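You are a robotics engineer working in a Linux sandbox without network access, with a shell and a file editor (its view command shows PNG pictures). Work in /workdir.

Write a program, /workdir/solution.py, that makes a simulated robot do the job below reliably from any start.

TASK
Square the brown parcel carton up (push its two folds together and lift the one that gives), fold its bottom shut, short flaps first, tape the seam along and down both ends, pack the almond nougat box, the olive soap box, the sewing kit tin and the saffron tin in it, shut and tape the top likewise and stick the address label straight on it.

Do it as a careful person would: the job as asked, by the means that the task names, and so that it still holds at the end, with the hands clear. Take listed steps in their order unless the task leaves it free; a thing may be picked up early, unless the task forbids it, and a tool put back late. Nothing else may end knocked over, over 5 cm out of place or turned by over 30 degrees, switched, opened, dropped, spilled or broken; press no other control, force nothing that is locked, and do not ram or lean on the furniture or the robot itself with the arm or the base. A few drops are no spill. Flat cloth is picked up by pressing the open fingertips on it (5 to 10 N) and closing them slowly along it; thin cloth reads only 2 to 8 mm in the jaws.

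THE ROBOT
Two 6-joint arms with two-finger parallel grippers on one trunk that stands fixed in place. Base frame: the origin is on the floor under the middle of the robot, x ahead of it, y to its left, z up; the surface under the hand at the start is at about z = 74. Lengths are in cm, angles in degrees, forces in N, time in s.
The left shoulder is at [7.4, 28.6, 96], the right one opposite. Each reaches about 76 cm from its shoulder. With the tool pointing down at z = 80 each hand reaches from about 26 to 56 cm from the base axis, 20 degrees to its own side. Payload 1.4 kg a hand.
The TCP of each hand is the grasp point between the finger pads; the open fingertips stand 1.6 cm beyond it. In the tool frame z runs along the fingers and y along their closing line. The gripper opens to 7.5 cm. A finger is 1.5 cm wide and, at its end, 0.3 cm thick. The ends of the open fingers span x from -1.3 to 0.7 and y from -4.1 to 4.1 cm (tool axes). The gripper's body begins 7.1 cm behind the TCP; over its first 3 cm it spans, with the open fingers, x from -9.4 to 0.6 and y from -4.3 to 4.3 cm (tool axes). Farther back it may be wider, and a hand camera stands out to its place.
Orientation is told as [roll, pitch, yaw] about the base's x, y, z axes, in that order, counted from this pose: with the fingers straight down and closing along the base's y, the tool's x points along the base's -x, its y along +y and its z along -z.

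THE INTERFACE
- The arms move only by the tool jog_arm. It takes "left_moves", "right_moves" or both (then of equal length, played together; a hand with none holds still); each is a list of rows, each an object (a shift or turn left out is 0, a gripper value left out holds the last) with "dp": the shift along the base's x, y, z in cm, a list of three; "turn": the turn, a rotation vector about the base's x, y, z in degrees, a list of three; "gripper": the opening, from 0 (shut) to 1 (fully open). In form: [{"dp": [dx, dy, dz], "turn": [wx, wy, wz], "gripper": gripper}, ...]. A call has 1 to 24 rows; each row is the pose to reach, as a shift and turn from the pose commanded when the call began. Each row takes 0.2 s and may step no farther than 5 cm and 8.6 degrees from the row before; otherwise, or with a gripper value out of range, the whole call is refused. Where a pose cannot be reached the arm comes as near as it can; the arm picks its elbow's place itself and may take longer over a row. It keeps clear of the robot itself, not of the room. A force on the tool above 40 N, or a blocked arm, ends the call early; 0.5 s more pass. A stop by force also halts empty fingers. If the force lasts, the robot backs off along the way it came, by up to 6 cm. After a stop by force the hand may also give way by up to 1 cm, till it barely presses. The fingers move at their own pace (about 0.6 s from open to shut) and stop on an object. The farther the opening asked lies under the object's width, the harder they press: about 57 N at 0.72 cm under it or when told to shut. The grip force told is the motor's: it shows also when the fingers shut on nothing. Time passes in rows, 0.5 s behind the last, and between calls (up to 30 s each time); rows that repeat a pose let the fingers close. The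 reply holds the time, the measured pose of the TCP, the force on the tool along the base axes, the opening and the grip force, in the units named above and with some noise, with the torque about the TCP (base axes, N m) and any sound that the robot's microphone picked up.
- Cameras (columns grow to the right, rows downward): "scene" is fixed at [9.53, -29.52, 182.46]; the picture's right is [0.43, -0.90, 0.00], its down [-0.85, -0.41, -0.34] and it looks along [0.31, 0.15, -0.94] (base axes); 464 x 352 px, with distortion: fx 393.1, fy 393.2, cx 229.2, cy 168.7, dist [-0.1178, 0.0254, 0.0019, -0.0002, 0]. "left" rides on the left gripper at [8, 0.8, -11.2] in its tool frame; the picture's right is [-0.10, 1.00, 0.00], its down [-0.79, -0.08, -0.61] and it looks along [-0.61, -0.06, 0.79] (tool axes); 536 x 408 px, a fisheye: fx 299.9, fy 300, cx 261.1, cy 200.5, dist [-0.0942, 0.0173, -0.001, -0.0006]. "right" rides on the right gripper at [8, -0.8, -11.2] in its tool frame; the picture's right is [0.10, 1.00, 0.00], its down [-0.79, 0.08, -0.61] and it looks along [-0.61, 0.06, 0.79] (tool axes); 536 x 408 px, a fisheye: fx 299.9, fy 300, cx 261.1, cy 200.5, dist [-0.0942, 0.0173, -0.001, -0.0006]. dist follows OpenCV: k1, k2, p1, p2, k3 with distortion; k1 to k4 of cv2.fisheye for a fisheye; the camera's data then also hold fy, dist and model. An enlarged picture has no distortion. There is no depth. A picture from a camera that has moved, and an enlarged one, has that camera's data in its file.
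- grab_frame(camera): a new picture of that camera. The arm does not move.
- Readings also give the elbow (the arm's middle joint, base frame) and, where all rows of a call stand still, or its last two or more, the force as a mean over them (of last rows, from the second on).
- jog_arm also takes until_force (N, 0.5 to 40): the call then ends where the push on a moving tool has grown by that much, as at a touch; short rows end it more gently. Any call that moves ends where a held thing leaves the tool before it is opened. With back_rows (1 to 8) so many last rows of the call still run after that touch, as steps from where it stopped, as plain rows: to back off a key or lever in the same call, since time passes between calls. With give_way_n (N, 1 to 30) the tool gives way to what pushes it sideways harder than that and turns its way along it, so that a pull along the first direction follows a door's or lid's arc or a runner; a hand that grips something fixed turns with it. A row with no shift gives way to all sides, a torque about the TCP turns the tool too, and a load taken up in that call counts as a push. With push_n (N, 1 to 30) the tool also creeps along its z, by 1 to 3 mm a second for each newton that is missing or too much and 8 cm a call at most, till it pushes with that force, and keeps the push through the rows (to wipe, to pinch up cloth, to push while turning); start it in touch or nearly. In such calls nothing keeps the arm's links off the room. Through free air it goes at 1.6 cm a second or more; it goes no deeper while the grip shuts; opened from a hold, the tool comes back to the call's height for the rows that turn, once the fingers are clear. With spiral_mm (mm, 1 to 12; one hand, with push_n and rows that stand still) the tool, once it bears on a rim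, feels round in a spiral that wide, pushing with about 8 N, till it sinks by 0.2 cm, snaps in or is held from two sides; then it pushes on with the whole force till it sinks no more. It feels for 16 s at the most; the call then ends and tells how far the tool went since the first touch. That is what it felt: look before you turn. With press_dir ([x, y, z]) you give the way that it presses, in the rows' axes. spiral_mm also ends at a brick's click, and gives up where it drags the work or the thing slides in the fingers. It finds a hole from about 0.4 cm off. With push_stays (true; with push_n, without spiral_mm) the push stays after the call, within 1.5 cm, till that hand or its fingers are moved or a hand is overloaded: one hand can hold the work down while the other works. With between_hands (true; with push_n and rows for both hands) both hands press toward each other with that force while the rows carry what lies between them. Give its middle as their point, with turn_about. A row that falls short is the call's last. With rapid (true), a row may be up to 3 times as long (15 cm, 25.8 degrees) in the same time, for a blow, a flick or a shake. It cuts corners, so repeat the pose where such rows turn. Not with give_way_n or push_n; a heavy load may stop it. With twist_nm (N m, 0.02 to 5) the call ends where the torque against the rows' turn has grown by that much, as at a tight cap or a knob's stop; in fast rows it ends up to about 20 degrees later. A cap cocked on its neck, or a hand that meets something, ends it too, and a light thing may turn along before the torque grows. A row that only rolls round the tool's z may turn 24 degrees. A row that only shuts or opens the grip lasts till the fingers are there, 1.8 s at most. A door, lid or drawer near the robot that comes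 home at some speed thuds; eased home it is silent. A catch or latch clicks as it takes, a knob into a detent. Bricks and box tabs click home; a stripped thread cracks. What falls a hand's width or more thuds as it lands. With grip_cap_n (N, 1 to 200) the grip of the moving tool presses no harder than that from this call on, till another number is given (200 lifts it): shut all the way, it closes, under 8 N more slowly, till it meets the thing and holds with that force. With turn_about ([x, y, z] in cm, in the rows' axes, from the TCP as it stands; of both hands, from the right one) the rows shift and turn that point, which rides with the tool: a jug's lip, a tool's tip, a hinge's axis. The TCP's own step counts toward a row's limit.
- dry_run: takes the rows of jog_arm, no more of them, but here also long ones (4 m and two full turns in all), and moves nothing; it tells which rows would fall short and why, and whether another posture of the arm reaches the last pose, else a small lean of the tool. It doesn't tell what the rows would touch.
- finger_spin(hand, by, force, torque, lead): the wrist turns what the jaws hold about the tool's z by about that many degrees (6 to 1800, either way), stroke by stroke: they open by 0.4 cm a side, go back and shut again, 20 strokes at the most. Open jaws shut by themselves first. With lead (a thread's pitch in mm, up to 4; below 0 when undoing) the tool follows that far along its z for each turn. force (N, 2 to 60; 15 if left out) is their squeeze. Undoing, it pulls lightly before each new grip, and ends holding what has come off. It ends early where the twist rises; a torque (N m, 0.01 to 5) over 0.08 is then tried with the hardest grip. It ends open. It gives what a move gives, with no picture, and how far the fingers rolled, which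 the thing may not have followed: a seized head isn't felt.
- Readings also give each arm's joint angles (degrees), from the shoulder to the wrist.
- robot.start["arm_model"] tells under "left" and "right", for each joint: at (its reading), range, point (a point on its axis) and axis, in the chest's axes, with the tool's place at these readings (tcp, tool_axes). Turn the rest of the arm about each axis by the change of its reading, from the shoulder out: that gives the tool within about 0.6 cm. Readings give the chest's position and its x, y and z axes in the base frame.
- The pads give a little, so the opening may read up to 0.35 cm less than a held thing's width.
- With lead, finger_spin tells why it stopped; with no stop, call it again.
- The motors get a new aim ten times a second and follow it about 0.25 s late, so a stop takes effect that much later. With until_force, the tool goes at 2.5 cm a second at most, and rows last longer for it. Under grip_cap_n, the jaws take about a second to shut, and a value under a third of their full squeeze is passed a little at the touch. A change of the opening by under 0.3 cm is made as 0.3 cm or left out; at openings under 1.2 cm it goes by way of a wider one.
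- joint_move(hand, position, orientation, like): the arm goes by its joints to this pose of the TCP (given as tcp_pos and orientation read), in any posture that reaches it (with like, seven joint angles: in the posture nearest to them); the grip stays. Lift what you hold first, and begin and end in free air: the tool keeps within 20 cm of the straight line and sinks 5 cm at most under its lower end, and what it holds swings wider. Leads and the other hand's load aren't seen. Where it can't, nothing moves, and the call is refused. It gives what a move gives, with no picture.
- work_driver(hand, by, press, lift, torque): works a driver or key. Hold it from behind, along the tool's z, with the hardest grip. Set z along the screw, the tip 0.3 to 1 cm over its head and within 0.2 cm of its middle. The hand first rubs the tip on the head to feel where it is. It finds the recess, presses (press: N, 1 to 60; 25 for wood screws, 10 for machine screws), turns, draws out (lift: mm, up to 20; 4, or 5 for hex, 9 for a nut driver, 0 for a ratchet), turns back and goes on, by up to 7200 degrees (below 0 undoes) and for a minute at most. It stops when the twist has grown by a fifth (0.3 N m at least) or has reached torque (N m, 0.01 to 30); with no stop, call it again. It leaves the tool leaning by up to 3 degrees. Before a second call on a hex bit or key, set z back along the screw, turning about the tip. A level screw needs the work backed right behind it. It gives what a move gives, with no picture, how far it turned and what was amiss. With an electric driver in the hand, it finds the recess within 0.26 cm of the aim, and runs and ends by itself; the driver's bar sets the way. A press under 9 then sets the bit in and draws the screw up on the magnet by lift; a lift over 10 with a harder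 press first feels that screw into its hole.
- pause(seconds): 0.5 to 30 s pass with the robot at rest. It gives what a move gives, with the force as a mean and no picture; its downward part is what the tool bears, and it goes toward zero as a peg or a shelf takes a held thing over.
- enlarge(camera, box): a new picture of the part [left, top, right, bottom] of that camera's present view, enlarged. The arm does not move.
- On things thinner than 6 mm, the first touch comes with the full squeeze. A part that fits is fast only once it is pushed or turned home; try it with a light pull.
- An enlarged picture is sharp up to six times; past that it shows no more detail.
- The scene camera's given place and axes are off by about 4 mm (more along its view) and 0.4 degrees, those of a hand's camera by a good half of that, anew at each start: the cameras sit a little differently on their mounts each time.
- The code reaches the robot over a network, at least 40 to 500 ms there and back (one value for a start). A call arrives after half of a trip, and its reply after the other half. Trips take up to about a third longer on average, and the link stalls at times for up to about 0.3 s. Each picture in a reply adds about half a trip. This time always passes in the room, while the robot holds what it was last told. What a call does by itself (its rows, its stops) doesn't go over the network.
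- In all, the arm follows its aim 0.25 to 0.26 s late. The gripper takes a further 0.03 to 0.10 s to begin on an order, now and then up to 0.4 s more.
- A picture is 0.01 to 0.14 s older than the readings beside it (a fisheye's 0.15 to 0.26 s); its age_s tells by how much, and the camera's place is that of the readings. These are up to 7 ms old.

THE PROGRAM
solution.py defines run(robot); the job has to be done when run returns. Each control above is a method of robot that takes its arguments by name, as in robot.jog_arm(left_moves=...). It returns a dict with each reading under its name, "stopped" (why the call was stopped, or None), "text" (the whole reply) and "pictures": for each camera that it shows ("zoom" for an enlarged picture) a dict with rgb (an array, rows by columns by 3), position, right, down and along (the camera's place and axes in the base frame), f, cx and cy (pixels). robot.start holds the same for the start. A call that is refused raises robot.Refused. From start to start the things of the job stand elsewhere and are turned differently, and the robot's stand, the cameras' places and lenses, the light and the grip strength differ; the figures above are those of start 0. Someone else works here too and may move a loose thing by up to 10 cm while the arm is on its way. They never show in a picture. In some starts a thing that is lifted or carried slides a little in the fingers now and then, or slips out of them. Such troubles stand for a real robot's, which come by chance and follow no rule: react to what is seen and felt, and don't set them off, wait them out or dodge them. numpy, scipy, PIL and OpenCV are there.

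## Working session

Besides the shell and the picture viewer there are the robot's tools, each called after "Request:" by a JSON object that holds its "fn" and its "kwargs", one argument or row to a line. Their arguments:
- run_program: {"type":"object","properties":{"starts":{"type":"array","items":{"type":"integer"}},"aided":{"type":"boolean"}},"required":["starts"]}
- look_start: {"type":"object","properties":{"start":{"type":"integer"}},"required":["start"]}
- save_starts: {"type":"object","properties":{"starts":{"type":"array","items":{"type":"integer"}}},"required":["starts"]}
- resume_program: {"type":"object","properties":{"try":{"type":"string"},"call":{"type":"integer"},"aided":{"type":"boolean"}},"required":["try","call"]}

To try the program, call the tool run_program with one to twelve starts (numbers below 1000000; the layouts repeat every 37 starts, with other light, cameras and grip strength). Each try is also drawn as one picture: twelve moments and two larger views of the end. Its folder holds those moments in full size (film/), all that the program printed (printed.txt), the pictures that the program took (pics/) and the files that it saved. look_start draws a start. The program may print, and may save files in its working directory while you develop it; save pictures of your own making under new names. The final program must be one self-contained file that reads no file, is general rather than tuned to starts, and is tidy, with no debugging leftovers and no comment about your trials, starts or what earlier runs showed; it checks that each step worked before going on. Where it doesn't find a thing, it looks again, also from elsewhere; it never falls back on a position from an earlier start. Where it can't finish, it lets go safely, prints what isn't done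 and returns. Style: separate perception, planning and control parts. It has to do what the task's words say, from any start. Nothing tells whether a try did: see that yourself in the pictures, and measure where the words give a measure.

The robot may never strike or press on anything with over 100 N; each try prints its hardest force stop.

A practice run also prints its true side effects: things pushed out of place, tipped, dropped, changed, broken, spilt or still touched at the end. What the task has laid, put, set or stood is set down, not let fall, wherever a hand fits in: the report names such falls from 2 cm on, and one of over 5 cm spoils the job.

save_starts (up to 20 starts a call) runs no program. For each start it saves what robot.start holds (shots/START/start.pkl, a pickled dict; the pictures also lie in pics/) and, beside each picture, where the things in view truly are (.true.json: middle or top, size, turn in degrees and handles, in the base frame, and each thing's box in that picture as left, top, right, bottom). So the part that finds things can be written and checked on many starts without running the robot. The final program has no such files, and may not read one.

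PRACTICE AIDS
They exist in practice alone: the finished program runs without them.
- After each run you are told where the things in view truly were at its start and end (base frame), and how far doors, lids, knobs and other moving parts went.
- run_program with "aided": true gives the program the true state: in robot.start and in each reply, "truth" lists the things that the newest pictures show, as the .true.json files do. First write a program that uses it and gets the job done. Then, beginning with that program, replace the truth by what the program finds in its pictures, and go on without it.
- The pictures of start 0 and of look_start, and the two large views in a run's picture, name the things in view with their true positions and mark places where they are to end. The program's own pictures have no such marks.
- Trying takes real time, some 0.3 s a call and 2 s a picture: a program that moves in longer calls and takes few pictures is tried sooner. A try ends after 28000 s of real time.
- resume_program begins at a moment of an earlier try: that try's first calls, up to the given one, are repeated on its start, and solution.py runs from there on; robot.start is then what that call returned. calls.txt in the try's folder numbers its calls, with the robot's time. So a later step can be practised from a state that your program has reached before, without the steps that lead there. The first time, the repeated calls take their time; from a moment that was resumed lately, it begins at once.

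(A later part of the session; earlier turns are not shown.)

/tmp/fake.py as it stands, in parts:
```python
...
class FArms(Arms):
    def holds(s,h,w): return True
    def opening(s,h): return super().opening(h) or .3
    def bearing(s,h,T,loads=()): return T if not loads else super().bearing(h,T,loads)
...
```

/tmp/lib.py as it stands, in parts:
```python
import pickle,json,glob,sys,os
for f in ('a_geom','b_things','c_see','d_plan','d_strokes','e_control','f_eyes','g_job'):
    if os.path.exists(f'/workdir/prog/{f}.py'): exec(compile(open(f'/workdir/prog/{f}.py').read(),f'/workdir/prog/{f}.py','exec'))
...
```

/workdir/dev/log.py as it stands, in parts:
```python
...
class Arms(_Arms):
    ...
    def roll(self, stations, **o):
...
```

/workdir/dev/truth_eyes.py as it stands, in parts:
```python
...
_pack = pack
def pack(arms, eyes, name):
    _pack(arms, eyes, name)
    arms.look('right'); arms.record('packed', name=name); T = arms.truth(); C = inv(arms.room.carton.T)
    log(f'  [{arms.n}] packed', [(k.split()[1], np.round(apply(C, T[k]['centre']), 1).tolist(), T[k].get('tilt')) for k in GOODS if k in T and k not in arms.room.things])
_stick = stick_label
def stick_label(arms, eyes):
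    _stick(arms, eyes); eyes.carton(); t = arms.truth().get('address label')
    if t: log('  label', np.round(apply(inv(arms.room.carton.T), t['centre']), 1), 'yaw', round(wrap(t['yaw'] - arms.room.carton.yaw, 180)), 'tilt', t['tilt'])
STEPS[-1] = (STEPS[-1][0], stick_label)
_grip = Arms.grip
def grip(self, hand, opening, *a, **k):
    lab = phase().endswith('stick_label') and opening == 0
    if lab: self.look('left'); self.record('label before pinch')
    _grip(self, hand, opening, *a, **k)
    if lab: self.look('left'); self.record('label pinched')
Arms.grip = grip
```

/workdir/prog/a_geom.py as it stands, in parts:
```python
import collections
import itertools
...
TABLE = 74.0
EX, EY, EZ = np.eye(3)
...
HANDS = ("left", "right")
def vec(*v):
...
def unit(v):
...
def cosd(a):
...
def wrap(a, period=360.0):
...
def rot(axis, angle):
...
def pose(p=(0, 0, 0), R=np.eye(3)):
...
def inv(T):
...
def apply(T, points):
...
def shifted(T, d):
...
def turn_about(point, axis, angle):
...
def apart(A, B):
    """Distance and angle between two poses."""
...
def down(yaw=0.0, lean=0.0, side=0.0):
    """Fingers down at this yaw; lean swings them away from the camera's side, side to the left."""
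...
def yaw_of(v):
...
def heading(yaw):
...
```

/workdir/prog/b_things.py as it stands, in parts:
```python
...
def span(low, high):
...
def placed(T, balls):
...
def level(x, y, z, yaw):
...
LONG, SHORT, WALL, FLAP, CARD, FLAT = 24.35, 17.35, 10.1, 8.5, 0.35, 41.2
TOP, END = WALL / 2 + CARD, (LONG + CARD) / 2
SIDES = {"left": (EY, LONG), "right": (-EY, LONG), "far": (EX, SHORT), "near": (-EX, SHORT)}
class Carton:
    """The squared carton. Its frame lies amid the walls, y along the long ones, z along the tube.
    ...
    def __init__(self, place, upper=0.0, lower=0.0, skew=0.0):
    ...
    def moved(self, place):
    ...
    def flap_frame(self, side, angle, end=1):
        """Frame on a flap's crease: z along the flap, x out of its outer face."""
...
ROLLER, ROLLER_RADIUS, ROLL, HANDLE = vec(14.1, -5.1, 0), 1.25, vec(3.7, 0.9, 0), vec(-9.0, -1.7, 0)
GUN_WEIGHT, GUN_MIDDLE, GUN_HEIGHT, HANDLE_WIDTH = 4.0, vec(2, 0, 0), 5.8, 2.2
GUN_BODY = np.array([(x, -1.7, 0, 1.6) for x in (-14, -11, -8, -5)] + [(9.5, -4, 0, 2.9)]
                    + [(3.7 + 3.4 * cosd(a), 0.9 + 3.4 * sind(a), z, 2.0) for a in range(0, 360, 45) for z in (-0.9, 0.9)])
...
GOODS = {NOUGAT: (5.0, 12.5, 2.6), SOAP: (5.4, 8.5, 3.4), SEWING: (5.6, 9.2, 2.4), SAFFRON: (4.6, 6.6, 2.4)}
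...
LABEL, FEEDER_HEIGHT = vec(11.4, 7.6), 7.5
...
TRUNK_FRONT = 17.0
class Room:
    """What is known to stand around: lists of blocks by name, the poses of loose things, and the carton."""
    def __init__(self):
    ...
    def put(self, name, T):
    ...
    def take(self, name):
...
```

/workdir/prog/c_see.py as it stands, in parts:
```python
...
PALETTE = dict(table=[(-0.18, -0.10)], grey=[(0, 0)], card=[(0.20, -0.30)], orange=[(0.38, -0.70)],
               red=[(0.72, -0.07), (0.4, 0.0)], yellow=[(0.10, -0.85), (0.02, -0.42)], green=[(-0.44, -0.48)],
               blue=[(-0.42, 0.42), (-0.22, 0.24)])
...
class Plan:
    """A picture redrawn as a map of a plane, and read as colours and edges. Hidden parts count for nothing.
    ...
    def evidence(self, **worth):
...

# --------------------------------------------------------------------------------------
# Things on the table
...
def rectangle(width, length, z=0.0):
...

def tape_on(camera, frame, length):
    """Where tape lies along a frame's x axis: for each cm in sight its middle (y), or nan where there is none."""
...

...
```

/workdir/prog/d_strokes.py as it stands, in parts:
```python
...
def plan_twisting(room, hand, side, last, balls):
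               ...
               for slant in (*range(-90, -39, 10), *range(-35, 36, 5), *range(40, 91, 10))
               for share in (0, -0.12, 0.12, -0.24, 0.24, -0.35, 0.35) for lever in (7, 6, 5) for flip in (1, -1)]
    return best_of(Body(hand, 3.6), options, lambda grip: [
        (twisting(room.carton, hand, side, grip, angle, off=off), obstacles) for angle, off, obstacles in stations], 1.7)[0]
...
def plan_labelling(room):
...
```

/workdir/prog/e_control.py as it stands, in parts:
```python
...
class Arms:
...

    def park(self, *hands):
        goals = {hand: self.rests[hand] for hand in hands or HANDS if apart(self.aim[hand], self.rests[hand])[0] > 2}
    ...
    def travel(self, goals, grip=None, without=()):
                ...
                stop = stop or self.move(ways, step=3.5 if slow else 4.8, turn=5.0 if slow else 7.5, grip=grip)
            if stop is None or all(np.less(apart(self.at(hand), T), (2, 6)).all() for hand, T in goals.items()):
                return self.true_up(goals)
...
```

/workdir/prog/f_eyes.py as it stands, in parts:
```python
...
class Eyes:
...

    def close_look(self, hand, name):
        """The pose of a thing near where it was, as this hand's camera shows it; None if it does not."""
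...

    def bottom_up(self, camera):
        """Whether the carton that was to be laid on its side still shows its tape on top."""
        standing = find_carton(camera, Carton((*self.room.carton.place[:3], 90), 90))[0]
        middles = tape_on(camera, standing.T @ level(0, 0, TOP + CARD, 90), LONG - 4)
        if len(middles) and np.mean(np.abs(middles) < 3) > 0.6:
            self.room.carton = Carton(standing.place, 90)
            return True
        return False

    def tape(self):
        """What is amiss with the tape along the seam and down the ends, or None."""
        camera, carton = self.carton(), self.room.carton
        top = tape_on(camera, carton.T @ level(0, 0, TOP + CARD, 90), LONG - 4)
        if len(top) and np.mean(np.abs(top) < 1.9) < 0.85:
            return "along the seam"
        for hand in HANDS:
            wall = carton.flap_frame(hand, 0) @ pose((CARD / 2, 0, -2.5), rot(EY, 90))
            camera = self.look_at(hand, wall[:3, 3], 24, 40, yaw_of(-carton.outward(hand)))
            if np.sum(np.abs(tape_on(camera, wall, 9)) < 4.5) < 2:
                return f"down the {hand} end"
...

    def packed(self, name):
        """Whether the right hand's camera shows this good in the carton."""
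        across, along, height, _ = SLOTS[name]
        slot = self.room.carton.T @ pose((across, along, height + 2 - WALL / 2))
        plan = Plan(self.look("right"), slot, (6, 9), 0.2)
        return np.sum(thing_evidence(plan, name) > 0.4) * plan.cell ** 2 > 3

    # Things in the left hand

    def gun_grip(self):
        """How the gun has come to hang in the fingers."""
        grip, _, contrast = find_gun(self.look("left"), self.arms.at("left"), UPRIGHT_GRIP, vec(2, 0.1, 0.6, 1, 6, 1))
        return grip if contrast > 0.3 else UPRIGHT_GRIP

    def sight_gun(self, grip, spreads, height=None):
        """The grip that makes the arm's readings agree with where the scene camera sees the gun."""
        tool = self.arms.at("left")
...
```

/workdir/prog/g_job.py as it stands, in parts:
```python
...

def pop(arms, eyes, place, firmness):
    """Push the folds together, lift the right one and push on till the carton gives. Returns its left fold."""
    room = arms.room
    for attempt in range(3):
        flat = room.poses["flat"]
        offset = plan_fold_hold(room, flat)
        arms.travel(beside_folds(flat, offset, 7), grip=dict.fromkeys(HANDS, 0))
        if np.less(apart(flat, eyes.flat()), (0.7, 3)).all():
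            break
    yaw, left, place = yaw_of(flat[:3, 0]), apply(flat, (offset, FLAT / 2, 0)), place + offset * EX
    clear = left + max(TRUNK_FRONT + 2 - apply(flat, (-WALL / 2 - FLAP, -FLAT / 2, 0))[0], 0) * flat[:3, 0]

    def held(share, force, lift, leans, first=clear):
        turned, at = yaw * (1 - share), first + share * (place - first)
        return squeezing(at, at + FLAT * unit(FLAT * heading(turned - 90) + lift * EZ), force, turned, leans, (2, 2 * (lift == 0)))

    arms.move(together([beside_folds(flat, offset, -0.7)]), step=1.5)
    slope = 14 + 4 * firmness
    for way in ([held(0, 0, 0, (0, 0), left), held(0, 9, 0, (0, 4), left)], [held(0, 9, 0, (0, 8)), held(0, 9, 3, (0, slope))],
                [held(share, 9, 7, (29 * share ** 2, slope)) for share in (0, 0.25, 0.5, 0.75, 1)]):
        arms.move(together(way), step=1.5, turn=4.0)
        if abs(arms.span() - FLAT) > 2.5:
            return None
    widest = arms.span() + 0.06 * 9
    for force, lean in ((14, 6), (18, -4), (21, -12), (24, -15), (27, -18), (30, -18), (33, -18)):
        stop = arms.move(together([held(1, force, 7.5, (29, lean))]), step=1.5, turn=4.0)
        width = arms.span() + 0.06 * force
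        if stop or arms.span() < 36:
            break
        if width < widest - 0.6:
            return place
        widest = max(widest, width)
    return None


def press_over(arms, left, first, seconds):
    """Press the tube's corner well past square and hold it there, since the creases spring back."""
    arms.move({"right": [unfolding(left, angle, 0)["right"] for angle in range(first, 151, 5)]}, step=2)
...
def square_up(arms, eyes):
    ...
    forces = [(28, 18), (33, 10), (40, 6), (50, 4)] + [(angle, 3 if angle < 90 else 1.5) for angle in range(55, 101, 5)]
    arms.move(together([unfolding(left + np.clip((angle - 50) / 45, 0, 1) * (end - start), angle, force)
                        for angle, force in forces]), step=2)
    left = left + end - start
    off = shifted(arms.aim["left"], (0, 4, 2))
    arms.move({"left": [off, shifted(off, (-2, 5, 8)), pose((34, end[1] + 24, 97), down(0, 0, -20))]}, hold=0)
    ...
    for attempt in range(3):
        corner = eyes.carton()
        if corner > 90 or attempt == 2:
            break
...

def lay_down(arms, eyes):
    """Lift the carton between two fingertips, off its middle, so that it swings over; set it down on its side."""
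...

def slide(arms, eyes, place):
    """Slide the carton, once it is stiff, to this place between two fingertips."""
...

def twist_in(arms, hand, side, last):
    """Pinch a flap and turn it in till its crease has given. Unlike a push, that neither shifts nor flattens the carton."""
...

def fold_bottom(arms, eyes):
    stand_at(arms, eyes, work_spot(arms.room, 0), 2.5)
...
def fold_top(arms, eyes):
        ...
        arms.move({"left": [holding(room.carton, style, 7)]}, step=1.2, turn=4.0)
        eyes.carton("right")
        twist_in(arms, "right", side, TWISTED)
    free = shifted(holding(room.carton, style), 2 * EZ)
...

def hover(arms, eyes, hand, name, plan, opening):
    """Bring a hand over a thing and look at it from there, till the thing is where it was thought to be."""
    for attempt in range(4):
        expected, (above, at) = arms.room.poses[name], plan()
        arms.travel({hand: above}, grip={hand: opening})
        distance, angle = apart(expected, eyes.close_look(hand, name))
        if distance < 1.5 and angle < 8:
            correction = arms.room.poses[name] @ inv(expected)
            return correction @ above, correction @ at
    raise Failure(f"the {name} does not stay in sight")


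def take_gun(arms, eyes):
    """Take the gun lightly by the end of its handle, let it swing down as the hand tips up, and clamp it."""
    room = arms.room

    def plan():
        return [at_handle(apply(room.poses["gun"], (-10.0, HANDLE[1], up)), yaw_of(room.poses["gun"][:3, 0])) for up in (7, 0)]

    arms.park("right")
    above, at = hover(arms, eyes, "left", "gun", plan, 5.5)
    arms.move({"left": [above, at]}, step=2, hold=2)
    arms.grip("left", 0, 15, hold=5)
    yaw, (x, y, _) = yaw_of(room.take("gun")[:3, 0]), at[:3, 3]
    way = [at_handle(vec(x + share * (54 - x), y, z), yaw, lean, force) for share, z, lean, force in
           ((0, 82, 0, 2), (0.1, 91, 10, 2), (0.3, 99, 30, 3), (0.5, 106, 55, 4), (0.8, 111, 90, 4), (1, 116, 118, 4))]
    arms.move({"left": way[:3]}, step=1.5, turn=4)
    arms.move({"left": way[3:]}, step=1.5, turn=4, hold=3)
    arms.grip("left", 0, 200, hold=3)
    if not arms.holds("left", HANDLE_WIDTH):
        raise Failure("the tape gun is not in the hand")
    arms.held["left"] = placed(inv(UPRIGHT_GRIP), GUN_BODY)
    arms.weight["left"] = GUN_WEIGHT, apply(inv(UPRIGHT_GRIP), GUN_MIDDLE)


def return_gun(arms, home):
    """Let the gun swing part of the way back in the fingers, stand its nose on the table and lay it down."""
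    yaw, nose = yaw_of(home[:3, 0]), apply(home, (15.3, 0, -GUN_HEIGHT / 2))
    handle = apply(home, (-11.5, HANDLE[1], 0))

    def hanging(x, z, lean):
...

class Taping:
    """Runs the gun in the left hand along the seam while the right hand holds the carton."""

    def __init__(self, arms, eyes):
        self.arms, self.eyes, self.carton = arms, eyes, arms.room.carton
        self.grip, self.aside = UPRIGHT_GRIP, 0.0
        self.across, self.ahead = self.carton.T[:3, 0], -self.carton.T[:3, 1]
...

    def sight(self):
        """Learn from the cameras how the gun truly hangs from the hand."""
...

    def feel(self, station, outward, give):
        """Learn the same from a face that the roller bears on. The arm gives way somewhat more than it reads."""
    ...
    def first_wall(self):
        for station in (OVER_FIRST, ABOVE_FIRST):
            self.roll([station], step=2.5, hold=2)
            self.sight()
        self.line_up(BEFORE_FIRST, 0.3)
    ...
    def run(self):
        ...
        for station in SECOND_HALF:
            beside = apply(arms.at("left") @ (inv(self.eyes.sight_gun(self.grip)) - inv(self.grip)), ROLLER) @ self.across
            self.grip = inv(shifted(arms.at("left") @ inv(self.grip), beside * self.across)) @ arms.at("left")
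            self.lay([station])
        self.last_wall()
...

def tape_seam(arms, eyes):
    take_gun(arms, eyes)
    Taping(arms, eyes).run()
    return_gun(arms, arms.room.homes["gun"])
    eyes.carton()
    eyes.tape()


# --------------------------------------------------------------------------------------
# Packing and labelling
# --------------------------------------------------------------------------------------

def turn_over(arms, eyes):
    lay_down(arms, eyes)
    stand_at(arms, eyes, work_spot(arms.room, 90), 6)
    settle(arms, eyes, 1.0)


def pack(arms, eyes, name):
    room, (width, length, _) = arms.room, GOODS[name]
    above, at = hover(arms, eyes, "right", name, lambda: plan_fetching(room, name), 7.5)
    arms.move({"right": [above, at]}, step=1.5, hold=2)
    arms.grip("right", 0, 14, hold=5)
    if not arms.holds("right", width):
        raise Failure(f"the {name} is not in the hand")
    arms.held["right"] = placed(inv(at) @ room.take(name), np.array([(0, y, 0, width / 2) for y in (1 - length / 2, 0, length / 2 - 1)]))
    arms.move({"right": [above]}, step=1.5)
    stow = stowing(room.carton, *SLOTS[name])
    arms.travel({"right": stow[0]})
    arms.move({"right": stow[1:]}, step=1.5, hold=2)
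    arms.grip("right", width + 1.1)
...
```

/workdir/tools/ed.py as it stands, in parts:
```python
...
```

```bash
cd /workdir; export OMP_NUM_THREADS=1 OPENBLAS_NUM_THREADS=1; cat > /tmp/e.py <<'E'
exec(open('/workdir/tools/ed.py').read())
# ---- perception
between('c_see','def tape_on(','# ------------------------------','''def tape_on(camera, frame, length, pieces):
    """For each piece in sight along a frame's x axis, by how much a band as wide as tape is more orange than both its flanks."""
    plan, found = Plan(camera, frame, (length / 2, 7), 0.2), []
    orange = plan.tints @ unit(np.subtract(*PALETTE["orange"], *PALETTE["card"]))
    for rows, seen in zip(np.array_split(orange, pieces), np.array_split(plan.seen, pieces)):
        across = rows.mean(axis=0)
        if seen[:, 12:-12].all():
            found.append(max(across[k + 9:k + 29].mean() - max(across[k:k + 5].mean(), across[k + 33:k + 38].mean())
                             for k in range(len(across) - 37)))
    return vec(*found)


''')
between('f_eyes','    def bottom_up(','    def packed','''    def bottom_up(self, camera):
        """Whether the carton that was to be laid on its side still shows its tape on top."""
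        standing = find_carton(camera, Carton((*self.room.carton.place[:3], 90), 90))[0]
        if np.sum(tape_on(camera, standing.T @ level(0, 0, TOP + CARD, 90), 20, 10) > 0.1) > 4:
            self.room.carton = Carton(standing.place, 90)
            return True
        return False

    def taped(self):
        """Whether tape lies all along the seam and down both ends."""
        camera, carton = self.carton(), self.room.carton
        if np.any(tape_on(camera, carton.T @ level(0, 0, TOP + CARD, 90), LONG - 1.5, 12) < 0.06):
            return False
        walls = {hand: carton.flap_frame(hand, 0) @ pose((CARD / 2, 0, -2.3), rot(EY, 90)) for hand in HANDS}
        self.arms.travel({hand: plan_viewing(self.room, hand, wall[:3, 3], 24, 40, yaw_of(-wall[:3, 2])) for hand, wall in walls.items()},
                         grip=dict.fromkeys(HANDS, 7.5))
        return all(np.all(tape_on(self.look(hand), wall, 6, 4).max(initial=0) > 0.03) for hand, wall in walls.items())

''')
sub('f_eyes','return all(np.all(tape_on(self.look(hand), wall, 6, 4).max(initial=0) > 0.03) for hand, wall in walls.items())','return not any(0 < len(found := tape_on(self.look(hand), wall, 4, 2)) and found.max() < 0.04 for hand, wall in walls.items())')
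between('f_eyes','    def packed','    # Things in the left','''    def packed(self, name):
        """Whether the right hand's camera shows this good in the carton."""
        plan = Plan(self.look("right"), self.room.carton.T, (SHORT / 2, LONG / 2), 0.2)
        return np.sum(plan.evidence(**LOOKS[name].colours) > 0.6) * plan.cell ** 2 > 2

    def astray(self, name):
        """Whether the scene camera shows this good on the table."""
        self.arms.park()
        near, reach = level(44, -15, TABLE, 0), (30, 48)
        found = spot_thing(self.zoom(apply(near, rectangle(*2 * vec(*reach))), 4), name, near, reach)
        if found is None or (np.abs(apply(inv(self.room.carton.T), found[:3, 3])[:2]) < (SHORT / 2, LONG / 2)).all():
            return False
        self.room.put(name, found)
        return True

''')
# ---- planning
sub('d_strokes','''for lever in (7, 6, 5) for flip in (1, -1)]''','''for lever in (7, 6, 5) for flip in (1, -1)
               if FLAP - lever + 1.6 * cosd(slant) > 3]''')
# ---- control
sub('e_control','''all(np.less(apart(self.at(hand), T), (2, 6)).all() for hand, T in goals.items())''','''all(np.less(apart(self.at(hand), T), (3, 9)).all() for hand, T in goals.items())''')
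sub('e_control','''    def park(self''','''    def carrying(self, hand, balls=None, weight=None):
        """Note the shape and the weight (N, and where it acts) of what a hand has taken up, or that it is empty."""
        self.held[hand], self.weight[hand] = balls, weight

    def park(self''')
# ---- job: squaring
between('g_job','def pop(','def press_over','''def pop(arms, eyes, place, firmness):
    """Push the folds together, lift the right one and push on till the carton gives. Returns its left fold, or None."""
    room = arms.room
    for attempt in range(4):
        flat = room.poses["flat"]
        offset = plan_fold_hold(room, flat)
        arms.travel(beside_folds(flat, offset, 7), grip=dict.fromkeys(HANDS, 0))
        if np.less(apart(flat, eyes.flat()), (0.8, 3)).all():
            break
    yaw, left, place = yaw_of(flat[:3, 0]), apply(flat, (offset, FLAT / 2, 0)), place + offset * EX
    clear = left + max(TRUNK_FRONT + 2 - apply(flat, (-WALL / 2 - FLAP, -FLAT / 2, 0))[0], 0) * flat[:3, 0]

    def held(share, force, lift, leans, first=clear):
        turned, at = yaw * (1 - share), first + share * (place - first)
        return squeezing(at, at + FLAT * unit(FLAT * heading(turned - 90) + lift * EZ), force, turned, leans, (2, 2 * (lift == 0)))

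    arms.move(together([beside_folds(flat, offset, -0.7)]), step=1.5)
    slope = 14 + 4 * firmness
    for way in ([held(0, 0, 0, (0, 0), left), held(0, 9, 0, (0, 4), left)], [held(0, 9, 0, (0, 8)), held(0, 9, 3, (0, slope))],
                [held(share, 9, 7, (29 * share ** 2, slope)) for share in (0, 0.25, 0.5, 0.75, 1)]):
        arms.move(together(way), step=1.5, turn=4.0)
        if abs(arms.span() - FLAT) > 3:
            bears = arms.aim["right"][1, 3] - arms.at("right")[1, 3] > 0.9 and arms.fingertip("right")[2] > TABLE + 2
            return vec(*arms.fingertip("left")[:2], TABLE) if bears and abs(yaw) < 8 and 34 < arms.span() < FLAT else None
    widest = arms.span() + 0.06 * 9
    for force, leans in ((14, (29, 6)), (18, (29, -4)), (21, (32, -12)), (24, (37, -15)), (27, (42, -18)), (30, (46, -18)), (33, (48, -18))):
        stop = arms.move(together([held(1, force, 7.5, leans)]), step=1.5, turn=4.0)
        width = arms.span() + 0.06 * force
        if stop or arms.span() < 36:
            break
        if width < widest - 0.6:
            return place
        widest = max(widest, width)
    return None


''')
sub('g_job','''    arms.move(together([unfolding(left + np.clip((angle - 50) / 45, 0, 1) * (end - start), angle, force)
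                        for angle, force in forces]), step=2)
    left = left + end - start
''','''    shift = vec(np.clip(left[0], end[0] - 3, end[0] + 3), *end[1:]) - left
    arms.move(together([unfolding(left + np.clip((angle - 50) / 45, 0, 1) * shift, angle, force) for angle, force in forces]), step=2)
    left = left + shift
''')
sub('g_job','''        corner = eyes.carton()
        if corner > 90 or''','''        eyes.carton()
        corner = 90 - room.carton.skew
        if corner > 89.5 or''')
# ---- job: turning over
between('g_job','def lay_down(','def slide(','''def swing_over(arms, aside):
    """Lift the carton between two fingertips, this far off its middle, so that it swings over; set it down on its side."""
    room, first = arms.room, arms.room.carton
    last = Carton(first.place * (1, 1, 0.5, 0) + (4, 0, 0, 0), 0, 90)
    last = last.moved(free_place(room, last, 2.5))
    start, end = apply(first.T, (-aside, 0, 0.2)), apply(last.T, (aside, 0, -0.2))
    aloft = vec(*end[:2], TABLE + 21)
    hold = plan_end_holds(room, [(start, first), (aloft, last), (end, last)])
    arms.travel(hold(start, first.yaw, 0, 3), grip=dict.fromkeys(HANDS, 0))
    arms.move(together([hold(start, first.yaw, force) for force in (0, 7, 15)] + [hold(start + 1.5 * EZ, first.yaw, 15)]),
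              step=1.0, turn=3, grip_cap_n=200)
    if abs(arms.span() - LONG) > 2:
        arms.move(together([hold(start, first.yaw, 0), hold(start, first.yaw, 0, 4)]), step=1.2, turn=3)
    else:
        arms.move(together([hold(aloft + 0.7 * (start - aloft) * (1, 1, 0), first.yaw, 15), hold(aloft, last.yaw, 15)]), step=1.2, hold=3)
        arms.move(together([hold(end + 3 * EZ, last.yaw, 15), hold(end, last.yaw, 15)]), step=1.0)
        arms.move(together([hold(end, last.yaw, 0), hold(end, last.yaw, 0, 3)]), step=1.2, turn=3)
        room.carton = last


def lay_down(arms, eyes):
    for aside in (5.0, 4.5, 5.5, 5.0):
        swing_over(arms, aside)
        if not eyes.bottom_up(eyes.carton()) and arms.room.carton.lower:
            return
        settle(arms, eyes, 1.5)
    raise Failure("the carton does not swing over")


''')
# ---- job: folding
between('g_job','def twist_in(','def fold_bottom','''def twist_in(arms, eyes, hand, side, last):
    """Pinch a flap and turn it in till its crease has given. Unlike a push, that neither shifts nor flattens the carton."""
    room, torque = arms.room, 2.25 * (LONG + SHORT - SIDES[side][1])
    for deeper in (0, 1, 1.5):
        carton = room.carton
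        grip = plan_twisting(room, hand, side, last, arms.body(other(hand)).at(arms.at(other(hand))))
        grip = (*grip[:2], grip[2] - deeper, grip[3])
        arms.travel({hand: twisting(carton, hand, side, grip, 0, off=6)}, grip={hand: 4.5})
        arms.move({hand: [twisting(carton, hand, side, grip, 0)]}, step=1.5)
        arms.grip(hand, 0, 200, hold=4)
        pinched = arms.holds(hand, CARD)
        if pinched:
            arms.move({hand: [twisting(carton, hand, side, grip, angle, torque) for angle in np.linspace(10, last, 5)]}, step=1.2, turn=4.0, hold=8)
            pinched, carton.upper[side] = arms.holds(hand, CARD), round(SPRING_BACK * last)
            arms.move({hand: [twisting(carton, hand, side, grip, carton.upper[side])]}, step=1.2, turn=4.0)
        arms.grip(hand, 2.5)
        arms.move({hand: [twisting(carton, hand, side, grip, carton.upper[side], off=6)]})
        if pinched:
            return
        carton.upper[side] = 0
        eyes.carton(hand)
    raise Failure(f"the {side} flap slips from the fingers")


def start_short_flaps(arms, eyes):
    for side in ("right", "left"):
        twist_in(arms, eyes, "left", side, 45)
        eyes.carton()
    if arms.room.carton.lower:
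        settle(arms, eyes, 1.5)
    folding = Folding(arms, SHORT_FLAPS, 140)
    folding.break_creases()
    return folding


''')
sub('g_job','''        eyes.carton()
        twist_in(arms, "right", side, TWISTED)''','''        eyes.carton()
        twist_in(arms, eyes, "right", side, TWISTED)''')
sub('g_job','''        eyes.carton("right")
        twist_in(arms, "right", side, TWISTED)''','''        eyes.carton("right")
        twist_in(arms, eyes, "right", side, TWISTED)''')
# ---- job: the gun
between('g_job','def hover(','class Taping','''def hover(arms, eyes, hand, name, plan, opening):
    """Bring a hand over a thing and look at it from there, till the thing is where it was thought to be."""
    for attempt in range(6):
        expected, (above, at) = arms.room.poses[name], plan()
        arms.travel({hand: above}, grip={hand: opening})
        seen = eyes.close_look(hand, name)
        if seen is None:
            arms.park()
            eyes.find(name)
        elif np.less(apart(expected, seen), (1.5, 8)).all():
            return seen @ inv(expected) @ above, seen @ inv(expected) @ at
    raise Failure(f"the {name} does not stay in sight")


def pick(arms, eyes, hand, name, plan, opening, width, force):
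    """Close a hand on a thing, which may be moved up to the last. Returns the poses above it and at it."""
    for attempt in range(5):
        above, at = hover(arms, eyes, hand, name, plan, opening)
        expected = arms.room.poses[name]
        stop = arms.move({hand: [above, at]}, step=1.5, hold=2, until_force=20)
        seen = eyes.close_look(hand, name)
        slack = (opening - width) / 2 + 0.3
        if arms.at(hand)[2, 3] < at[2, 3] + 0.9 and (seen is None or np.less(apart(expected, seen), (1 + slack, 14)).all()):
            arms.grip(hand, 0, force, hold=5)
            if arms.holds(hand, width):
                arms.room.put(name, expected)
                return above, at
            arms.grip(hand, opening)
        arms.move({hand: [above]})
    raise Failure(f"the {name} does not come into the hand")


def take_gun(arms, eyes):
    """Take the gun lightly by the end of its handle, let it swing down as the hand tips up, and clamp it. Returns the grip."""
    room = arms.room

    def plan():
        return [at_handle(apply(room.poses["gun"], (-10.3, HANDLE[1], up)), yaw_of(room.poses["gun"][:3, 0])) for up in (7, 0)]

    arms.park("right")
    x, y, _ = pick(arms, eyes, "left", "gun", plan, 5.5, HANDLE_WIDTH, 15)[1][:3, 3]
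    lay = room.take("gun")
    if room.gun_home is None or apart(lay, room.gun_home)[0] > 5:
        room.gun_home = lay
    way = [at_handle(vec(x + share * (54 - x), y, z), yaw_of(lay[:3, 0]), lean, force) for share, z, lean, force in
           ((0, 82, 0, 2), (0.1, 91, 10, 2), (0.3, 99, 30, 3), (0.5, 106, 55, 4), (0.8, 111, 90, 4), (1, 116, 118, 4))]
    arms.move({"left": way[:3]}, step=1.5, turn=4)
    arms.move({"left": way[3:]}, step=1.5, turn=4, hold=3)
    arms.grip("left", 0, 200, hold=3)
    if not arms.holds("left", HANDLE_WIDTH):
        room.put("gun", lay)
        return None
    grip = eyes.gun_grip()
    arms.carrying("left", placed(inv(grip), GUN_BODY), (GUN_WEIGHT, apply(inv(grip), GUN_MIDDLE)))
    return grip


def return_gun(arms, along):
    """Let the gun, held this far along it, swing part of the way back in the fingers, stand its nose on the table and lay it down."""
    home = arms.room.gun_home
    yaw, nose = yaw_of(home[:3, 0]), apply(home, (15.3, 0, -GUN_HEIGHT / 2))
    handle = apply(home, (along - 1.0, HANDLE[1], 0))

    def hanging(x, z, lean):
        return at_handle(vec(x, handle[1], z), yaw, lean, GUN_WEIGHT)

    def lowering(tilt, lean, force, up=0.0):
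        return at_handle(apply(turn_about(nose, home[:3, 1], tilt), handle) + up * EZ, yaw, lean, force)

    arms.travel({"left": pose((52, handle[1], 114), down(yaw, 105))})
    arms.carrying("left")
    arms.grip("left", 0, 15, hold=3)
    arms.move({"left": [hanging(48, 108, 60), hanging(45, 106, 28)]}, step=1.5, turn=4, hold=2)
    arms.grip("left", 0, 200, hold=3)
    arms.move({"left": [lowering(66, 70, 6, 5), lowering(66, 70, 1)]}, step=1.5, turn=4, hold=2)
    arms.move({"left": [lowering(55, 60, -1), lowering(45, 40, -1)]}, step=1.5, turn=4, grip={"left": 0}, grip_cap_n=18)
    arms.move({"left": [lowering(tilt, lean, 0) for tilt, lean in ((35, 22), (25, 8), (12, 0), (0, 0))]}, step=1.5, turn=4, hold=2)
    arms.grip("left", 5.5)
    arms.move({"left": [at_handle(handle + 8 * EZ, yaw)]})
    arms.room.put("gun", home)


''')
sub('g_job','''    def __init__(self, arms, eyes):
        self.arms, self.eyes, self.carton = arms, eyes, arms.room.carton
        self.grip, self.aside = UPRIGHT_GRIP, 0.0''','''    def __init__(self, arms, eyes, grip):
        self.arms, self.eyes, self.carton = arms, eyes, arms.room.carton
        self.grip, self.aside = grip, 0.0''')
between('g_job','    def sight(self):','    def feel(','''    def sight(self, spreads, height=None):
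        """Learn from the scene camera how the gun truly hangs from the hand."""
        self.grip = self.eyes.sight_gun(self.grip, vec(*spreads), height)

''')
sub('g_job','''        for station in (OVER_FIRST, ABOVE_FIRST):
            self.roll([station], step=2.5, hold=2)
            self.sight()''','''        for station, spreads in ((OVER_FIRST, (0.8, 1, 1, 3, 5, 4)), (ABOVE_FIRST, (0.5, 0.5, 0.5, 2, 2, 2))):
            self.roll([station], step=2.5, hold=2)
            self.sight(spreads)''')
sub('g_job','''            beside = apply(arms.at("left") @ (inv(self.eyes.sight_gun(self.grip)) - inv(self.grip)), ROLLER) @ self.across
            self.grip = inv(shifted(arms.at("left") @ inv(self.grip), beside * self.across)) @ arms.at("left")
''','''            self.sight((0.5, 0.5, 0.5, 2, 2, 2), carton.T[2, 3] + TOP + ROLLER_RADIUS)
''')
between('g_job','def tape_seam(','# ------------------------------','''def tape_seam(arms, eyes):
    for attempt in range(3):
        grip = take_gun(arms, eyes)
        if grip is None:
            continue
        try:
            Taping(arms, eyes, grip).run()
        except Failure as trouble:
            print("Taping broke off:", trouble)
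            back_off(arms)
        if arms.holds("left", HANDLE_WIDTH):
            return_gun(arms, grip[0, 3])
        arms.carrying("left")
        taped = eyes.taped()
        arms.park()
        eyes.find("gun")
        if taped:
            return
        settle(arms, eyes, 1.0)
    raise Failure("the tape does not cover the seam")


def back_off(arms):
    """Lift both hands from whatever they touch."""
    for hand in HANDS[::-1]:
        arms.move({hand: [arms.bearing(hand, shifted(arms.at(hand), up * EZ)) for up in (0, 8)]}, step=1.5)
    arms.park("right")


''')
# ---- job: packing and labelling
between('g_job','def pack(','STEPS = ','''def pack(arms, eyes, name):
    room, (width, length, _) = arms.room, GOODS[name]
    for attempt in range(3):
        above, at = pick(arms, eyes, "right", name, lambda: plan_fetching(room, name), 7.5, width, 14)
        arms.carrying("right", placed(inv(at) @ room.take(name), np.array([(0, y, 0, width / 2) for y in (1 - length / 2, 0, length / 2 - 1)])))
        stow = stowing(room.carton, *SLOTS[name])
        arms.move({"right": [above]}, step=1.5)
        if arms.holds("right", width):
            arms.travel({"right": stow[0]})
        if arms.holds("right", width):
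            arms.move({"right": stow[1:]}, step=1.5, hold=2)
            arms.grip("right", width + 1.1)
            arms.carrying("right")
            arms.move({"right": stow[-2::-1]}, step=2)
            if eyes.packed(name) or not eyes.astray(name):
                return
        else:
            arms.carrying("right")
            if not eyes.astray(name):
                arms.travel({"right": stow[0]}, grip={"right": 7.5})
                if eyes.packed(name):
                    return
                eyes.find(name)
    raise Failure(f"the {name} does not get into the carton")


def take_label(arms, eyes):
    """Peel the label off its feeder and hold it over the parcel. Returns its place there, and the grip and tilt for laying it."""
    room = arms.room
    for attempt in range(3):
        arms.travel({"left": plan_viewing(room, "left", room.poses["label"][:3, 3], 22)}, grip={"left": 4.5})
        if eyes.close_look("left", "label") is None:
            arms.park()
            eyes.find("label")
            continue
        label = room.poses["label"]
        grip, tilt, (side, *lay) = plan_labelling(room)
        pinch = shifted(label_grip(label, *grip, *tilt), 0.9 * EZ + 0.5 * attempt * label[:3, 0])
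        arms.travel({"left": shifted(pinch, -4 * label[:3, 0])})
        arms.move({"left": [pinch]}, step=1, hold=2)
        arms.grip("left", 0, 200, hold=4)
        arms.move({"left": [shifted(pinch, up * EZ - back * label[:3, 0]) for up, back in ((1.5, 1), (5, 1), (11, 0))]}, step=0.8)
        place = label_place(room.carton, side)
        arms.travel({"left": laying(place, *grip, *lay, 10)})
        motion = eyes.held_label(shifted(place, arms.fingertip("left") - apply(place, (1.5 - LABEL[0] / 2, 0, 0))))
        if motion is not None:
            return place, inv(motion) @ place, (*grip, *lay)
        if not eyes.shows("label"):
            return place, place, (*grip, *lay)
    raise Failure("the label does not come off its feeder")


def stick_label(arms, eyes):
    room = arms.room
    turn_parcel(arms, eyes)
    arms.park("right")
    place, aim, hold = take_label(arms, eyes)
    R = plan_smoothing(room, place, arms.body("left").at(laying(aim, *hold, 1.2)))
    arms.travel({"right": smoothing(place, R, 9, 0, 0, 6)}, grip={"right": 0})
    arms.move({"left": [laying(aim, *hold, height) for height in (10, 7, 5.5, 4, 2.5, 1.2)]}, step=0.5, hold=2)
    arms.move({"right": [smoothing(place, R, 3.5, 0, *press) for press in ((0, 3), (0, 0), (6, 0))]}, step=1.5)
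    arms.grip("left", 0.9)
    arms.move({"left": [shifted(arms.aim["left"], up * EZ - back * place[:3, 0]) for up, back in ((0, 4), (5, 7))]}, step=0.7)
    arms.park("left")
    spots = [(0, 0), (-4.2, 0), (-4.2, 2.6), (0, 2.6), (4.2, 2.6), (4.2, -2.6), (0, -2.6), (-4.2, -2.6)]
    arms.move({"right": [smoothing(place, R, 3.5, 0, 0, 2)] + [
        smoothing(place, R, *spot, *press) for spot in spots for press in ((0, 2), (0, 0), (6, 0), (6, 0), (0, 0), (0, 2))]}, step=1.5)
    eyes.carton()
    stuck = eyes.stuck_label(place)
    if stuck is None or abs(wrap(yaw_of(stuck[:3, 0]) - room.carton.yaw, 90)) > 8:
        raise Failure("the label does not lie straight on the parcel")


''')
sub('f_eyes','''    def close_look(''','''    def shows(self, name):
        """Whether the scene camera still shows a thing where it was."""
        near = self.room.poses[name]
        return spot_thing(self.zoom(apply(near, rectangle(24, 24)), 4), name, near, (4, 4)) is not None

    def close_look(''')
E
python3 /tmp/e.py; cat > prog/h_main.py <<'E'


def let_go(arms):
    """Leave things safely: put down what is held, open the hands and withdraw them."""
    if arms.weight["left"] and arms.holds("left", HANDLE_WIDTH):
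        back_off(arms)
        return_gun(arms, UPRIGHT_GRIP[0, 3])
    for hand in HANDS:
        if arms.held[hand] is not None:
            arms.move({hand: [shifted(arms.at(hand), (TABLE + 2 - arms.at(hand)[2, 3]) * EZ)]}, step=1.5, until_force=12)
        arms.grip(hand, min(arms.opening(hand) + 2, 7.5))
        arms.carrying(hand)
    back_off(arms)
    arms.park()


def run(robot):
    arms = Arms(robot, Room())
    eyes = Eyes(arms)
    for done, (_, step) in enumerate(STEPS):
        try:
            step(arms, eyes)
        except (Failure, robot.Refused) as trouble:
            print(f"Stopped: {trouble}. Not done:", "; ".join(what for what, _ in STEPS[done:]))
            with contextlib.suppress(Failure, robot.Refused):
                let_go(arms)
            return
    print("The parcel is packed, taped and labelled.")
E
sed -i 's/^import collections$/import collections\nimport contextlib/' prog/a_geom.py
cat > /tmp/t.py <<'E'
exec(open('/workdir/tools/dv.py').read())
for v in views('tape'):
    cam=prep(v,v['hand']); c=room_of(v['room']).carton; wall=c.flap_frame(v['hand'],0)@pose((CARD/2,0,-2.3),rot(EY,90)); print(v['start'],v['hand'][0],tape_on(cam,wall,4,2),tape_on(cam,wall@pose((9,0,0)),2,1),end=' | ')
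print()
for v in views('carton'):
    if v['phase'].startswith(('tape_seam','lay_down')):
        cam=prep(v,'zoom'); c,_,q=find_carton(cam,room_of(v['room']).carton); c=Carton((*c.place[:3],90),90,c.lower) if c.place[3] else find_carton(cam,Carton((*c.place[:3],90),90,0))[0]
        t=tape_on(cam,c.T@level(0,0,TOP+CARD,90),LONG-1.5,12); print(v['start'],v['phase'][0],len(t),t.min(initial=9).round(2),np.sum(t>0.1),end=' | ')
print()
for v in views('packed'):
    cam=prep(v,'right'); c=room_of(v['room']).carton; plan=Plan(cam,c.T,(SHORT/2,LONG/2),0.2)
    print(v['start'],v['name'][:4],*['%.0f'%(np.sum(plan.evidence(**LOOKS[n].colours)>0.6)*0.04) for n in GOODS],end=' | ')
E
python3 /tmp/t.py
```

```text
2 l [0.32 0.28] [] | 2 r [0.35 0.07] [-0.] | 22 l [0.21 0.12] [0.02] | 22 r [0.35 0.32] [0.] | 33 l [0.35 0.29] [] | 33 r [0.  0.3] [-0.] | 35 l [0.36 0.33] [] | 35 r [0.37 0.37] [0.] | 35 l [0.06 0.05] [] | 35 r [0.35 0.34] [0.23] | 44 l [0.32 0.31] [0.01] | 44 r [0.37 0.37] [0.] | 44 l [0.11 0.13] [0.03] | 44 r [0.35 0.36] [0.01] | 47 l [0.24 0.13] [] | 47 r [0.42 0.42] [0.] | 53 l [0.36 0.3 ] [] | 53 r [0.32 0.33] [0.] | 9 l [0.37 0.4 ] [] | 9 r [0.38 0.03] [-0.] | 9 l [0.04 0.09] [] | 9 r [0.38 0.41] [0.01] | 
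2 t 12 0.17 12 | 2 l 12 -0.0 0 | 22 t 12 0.21 12 | 22 l 12 -0.0 0 | 33 t 12 0.21 12 | 33 l 12 -0.0 0 | 35 t 12 0.36 12 | 35 l 12 -0.0 0 | 35 t 12 0.35 12 | 44 t 12 0.3 12 | 44 l 12 -0.0 0 | 44 t 12 0.28 12 | 47 t 12 0.47 12 | 47 l 12 -0.0 0 | 53 t 12 0.35 12 | 53 l 12 0.33 12 | 9 t 2 0.47 2 | 9 l 0 9.0 0 | 9 t 0 9.0 0 | 
2 almo 11 0 0 0 | 2 oliv 12 2 0 0 | 2 sewi 1 7 21 0 | 2 saff 2 0 27 19 | 35 almo 10 0 0 0 | 35 oliv 11 6 0 0 | 35 sewi 1 8 26 0 | 35 saff 1 0 26 13 | 44 almo 12 0 0 0 | 44 oliv 25 5 0 0 | 44 sewi 12 10 22 0 | 44 saff 12 0 28 18 | 47 almo 12 0 0 0 | 47 oliv 17 6 0 0 | 47 sewi 5 11 22 0 | 47 saff 7 0 27 18 | 9 almo 12 0 0 0 | 9 oliv 17 20 0 0 | 9 sewi 6 20 24 0 | 9 saff 1 0 27 21 | 
```

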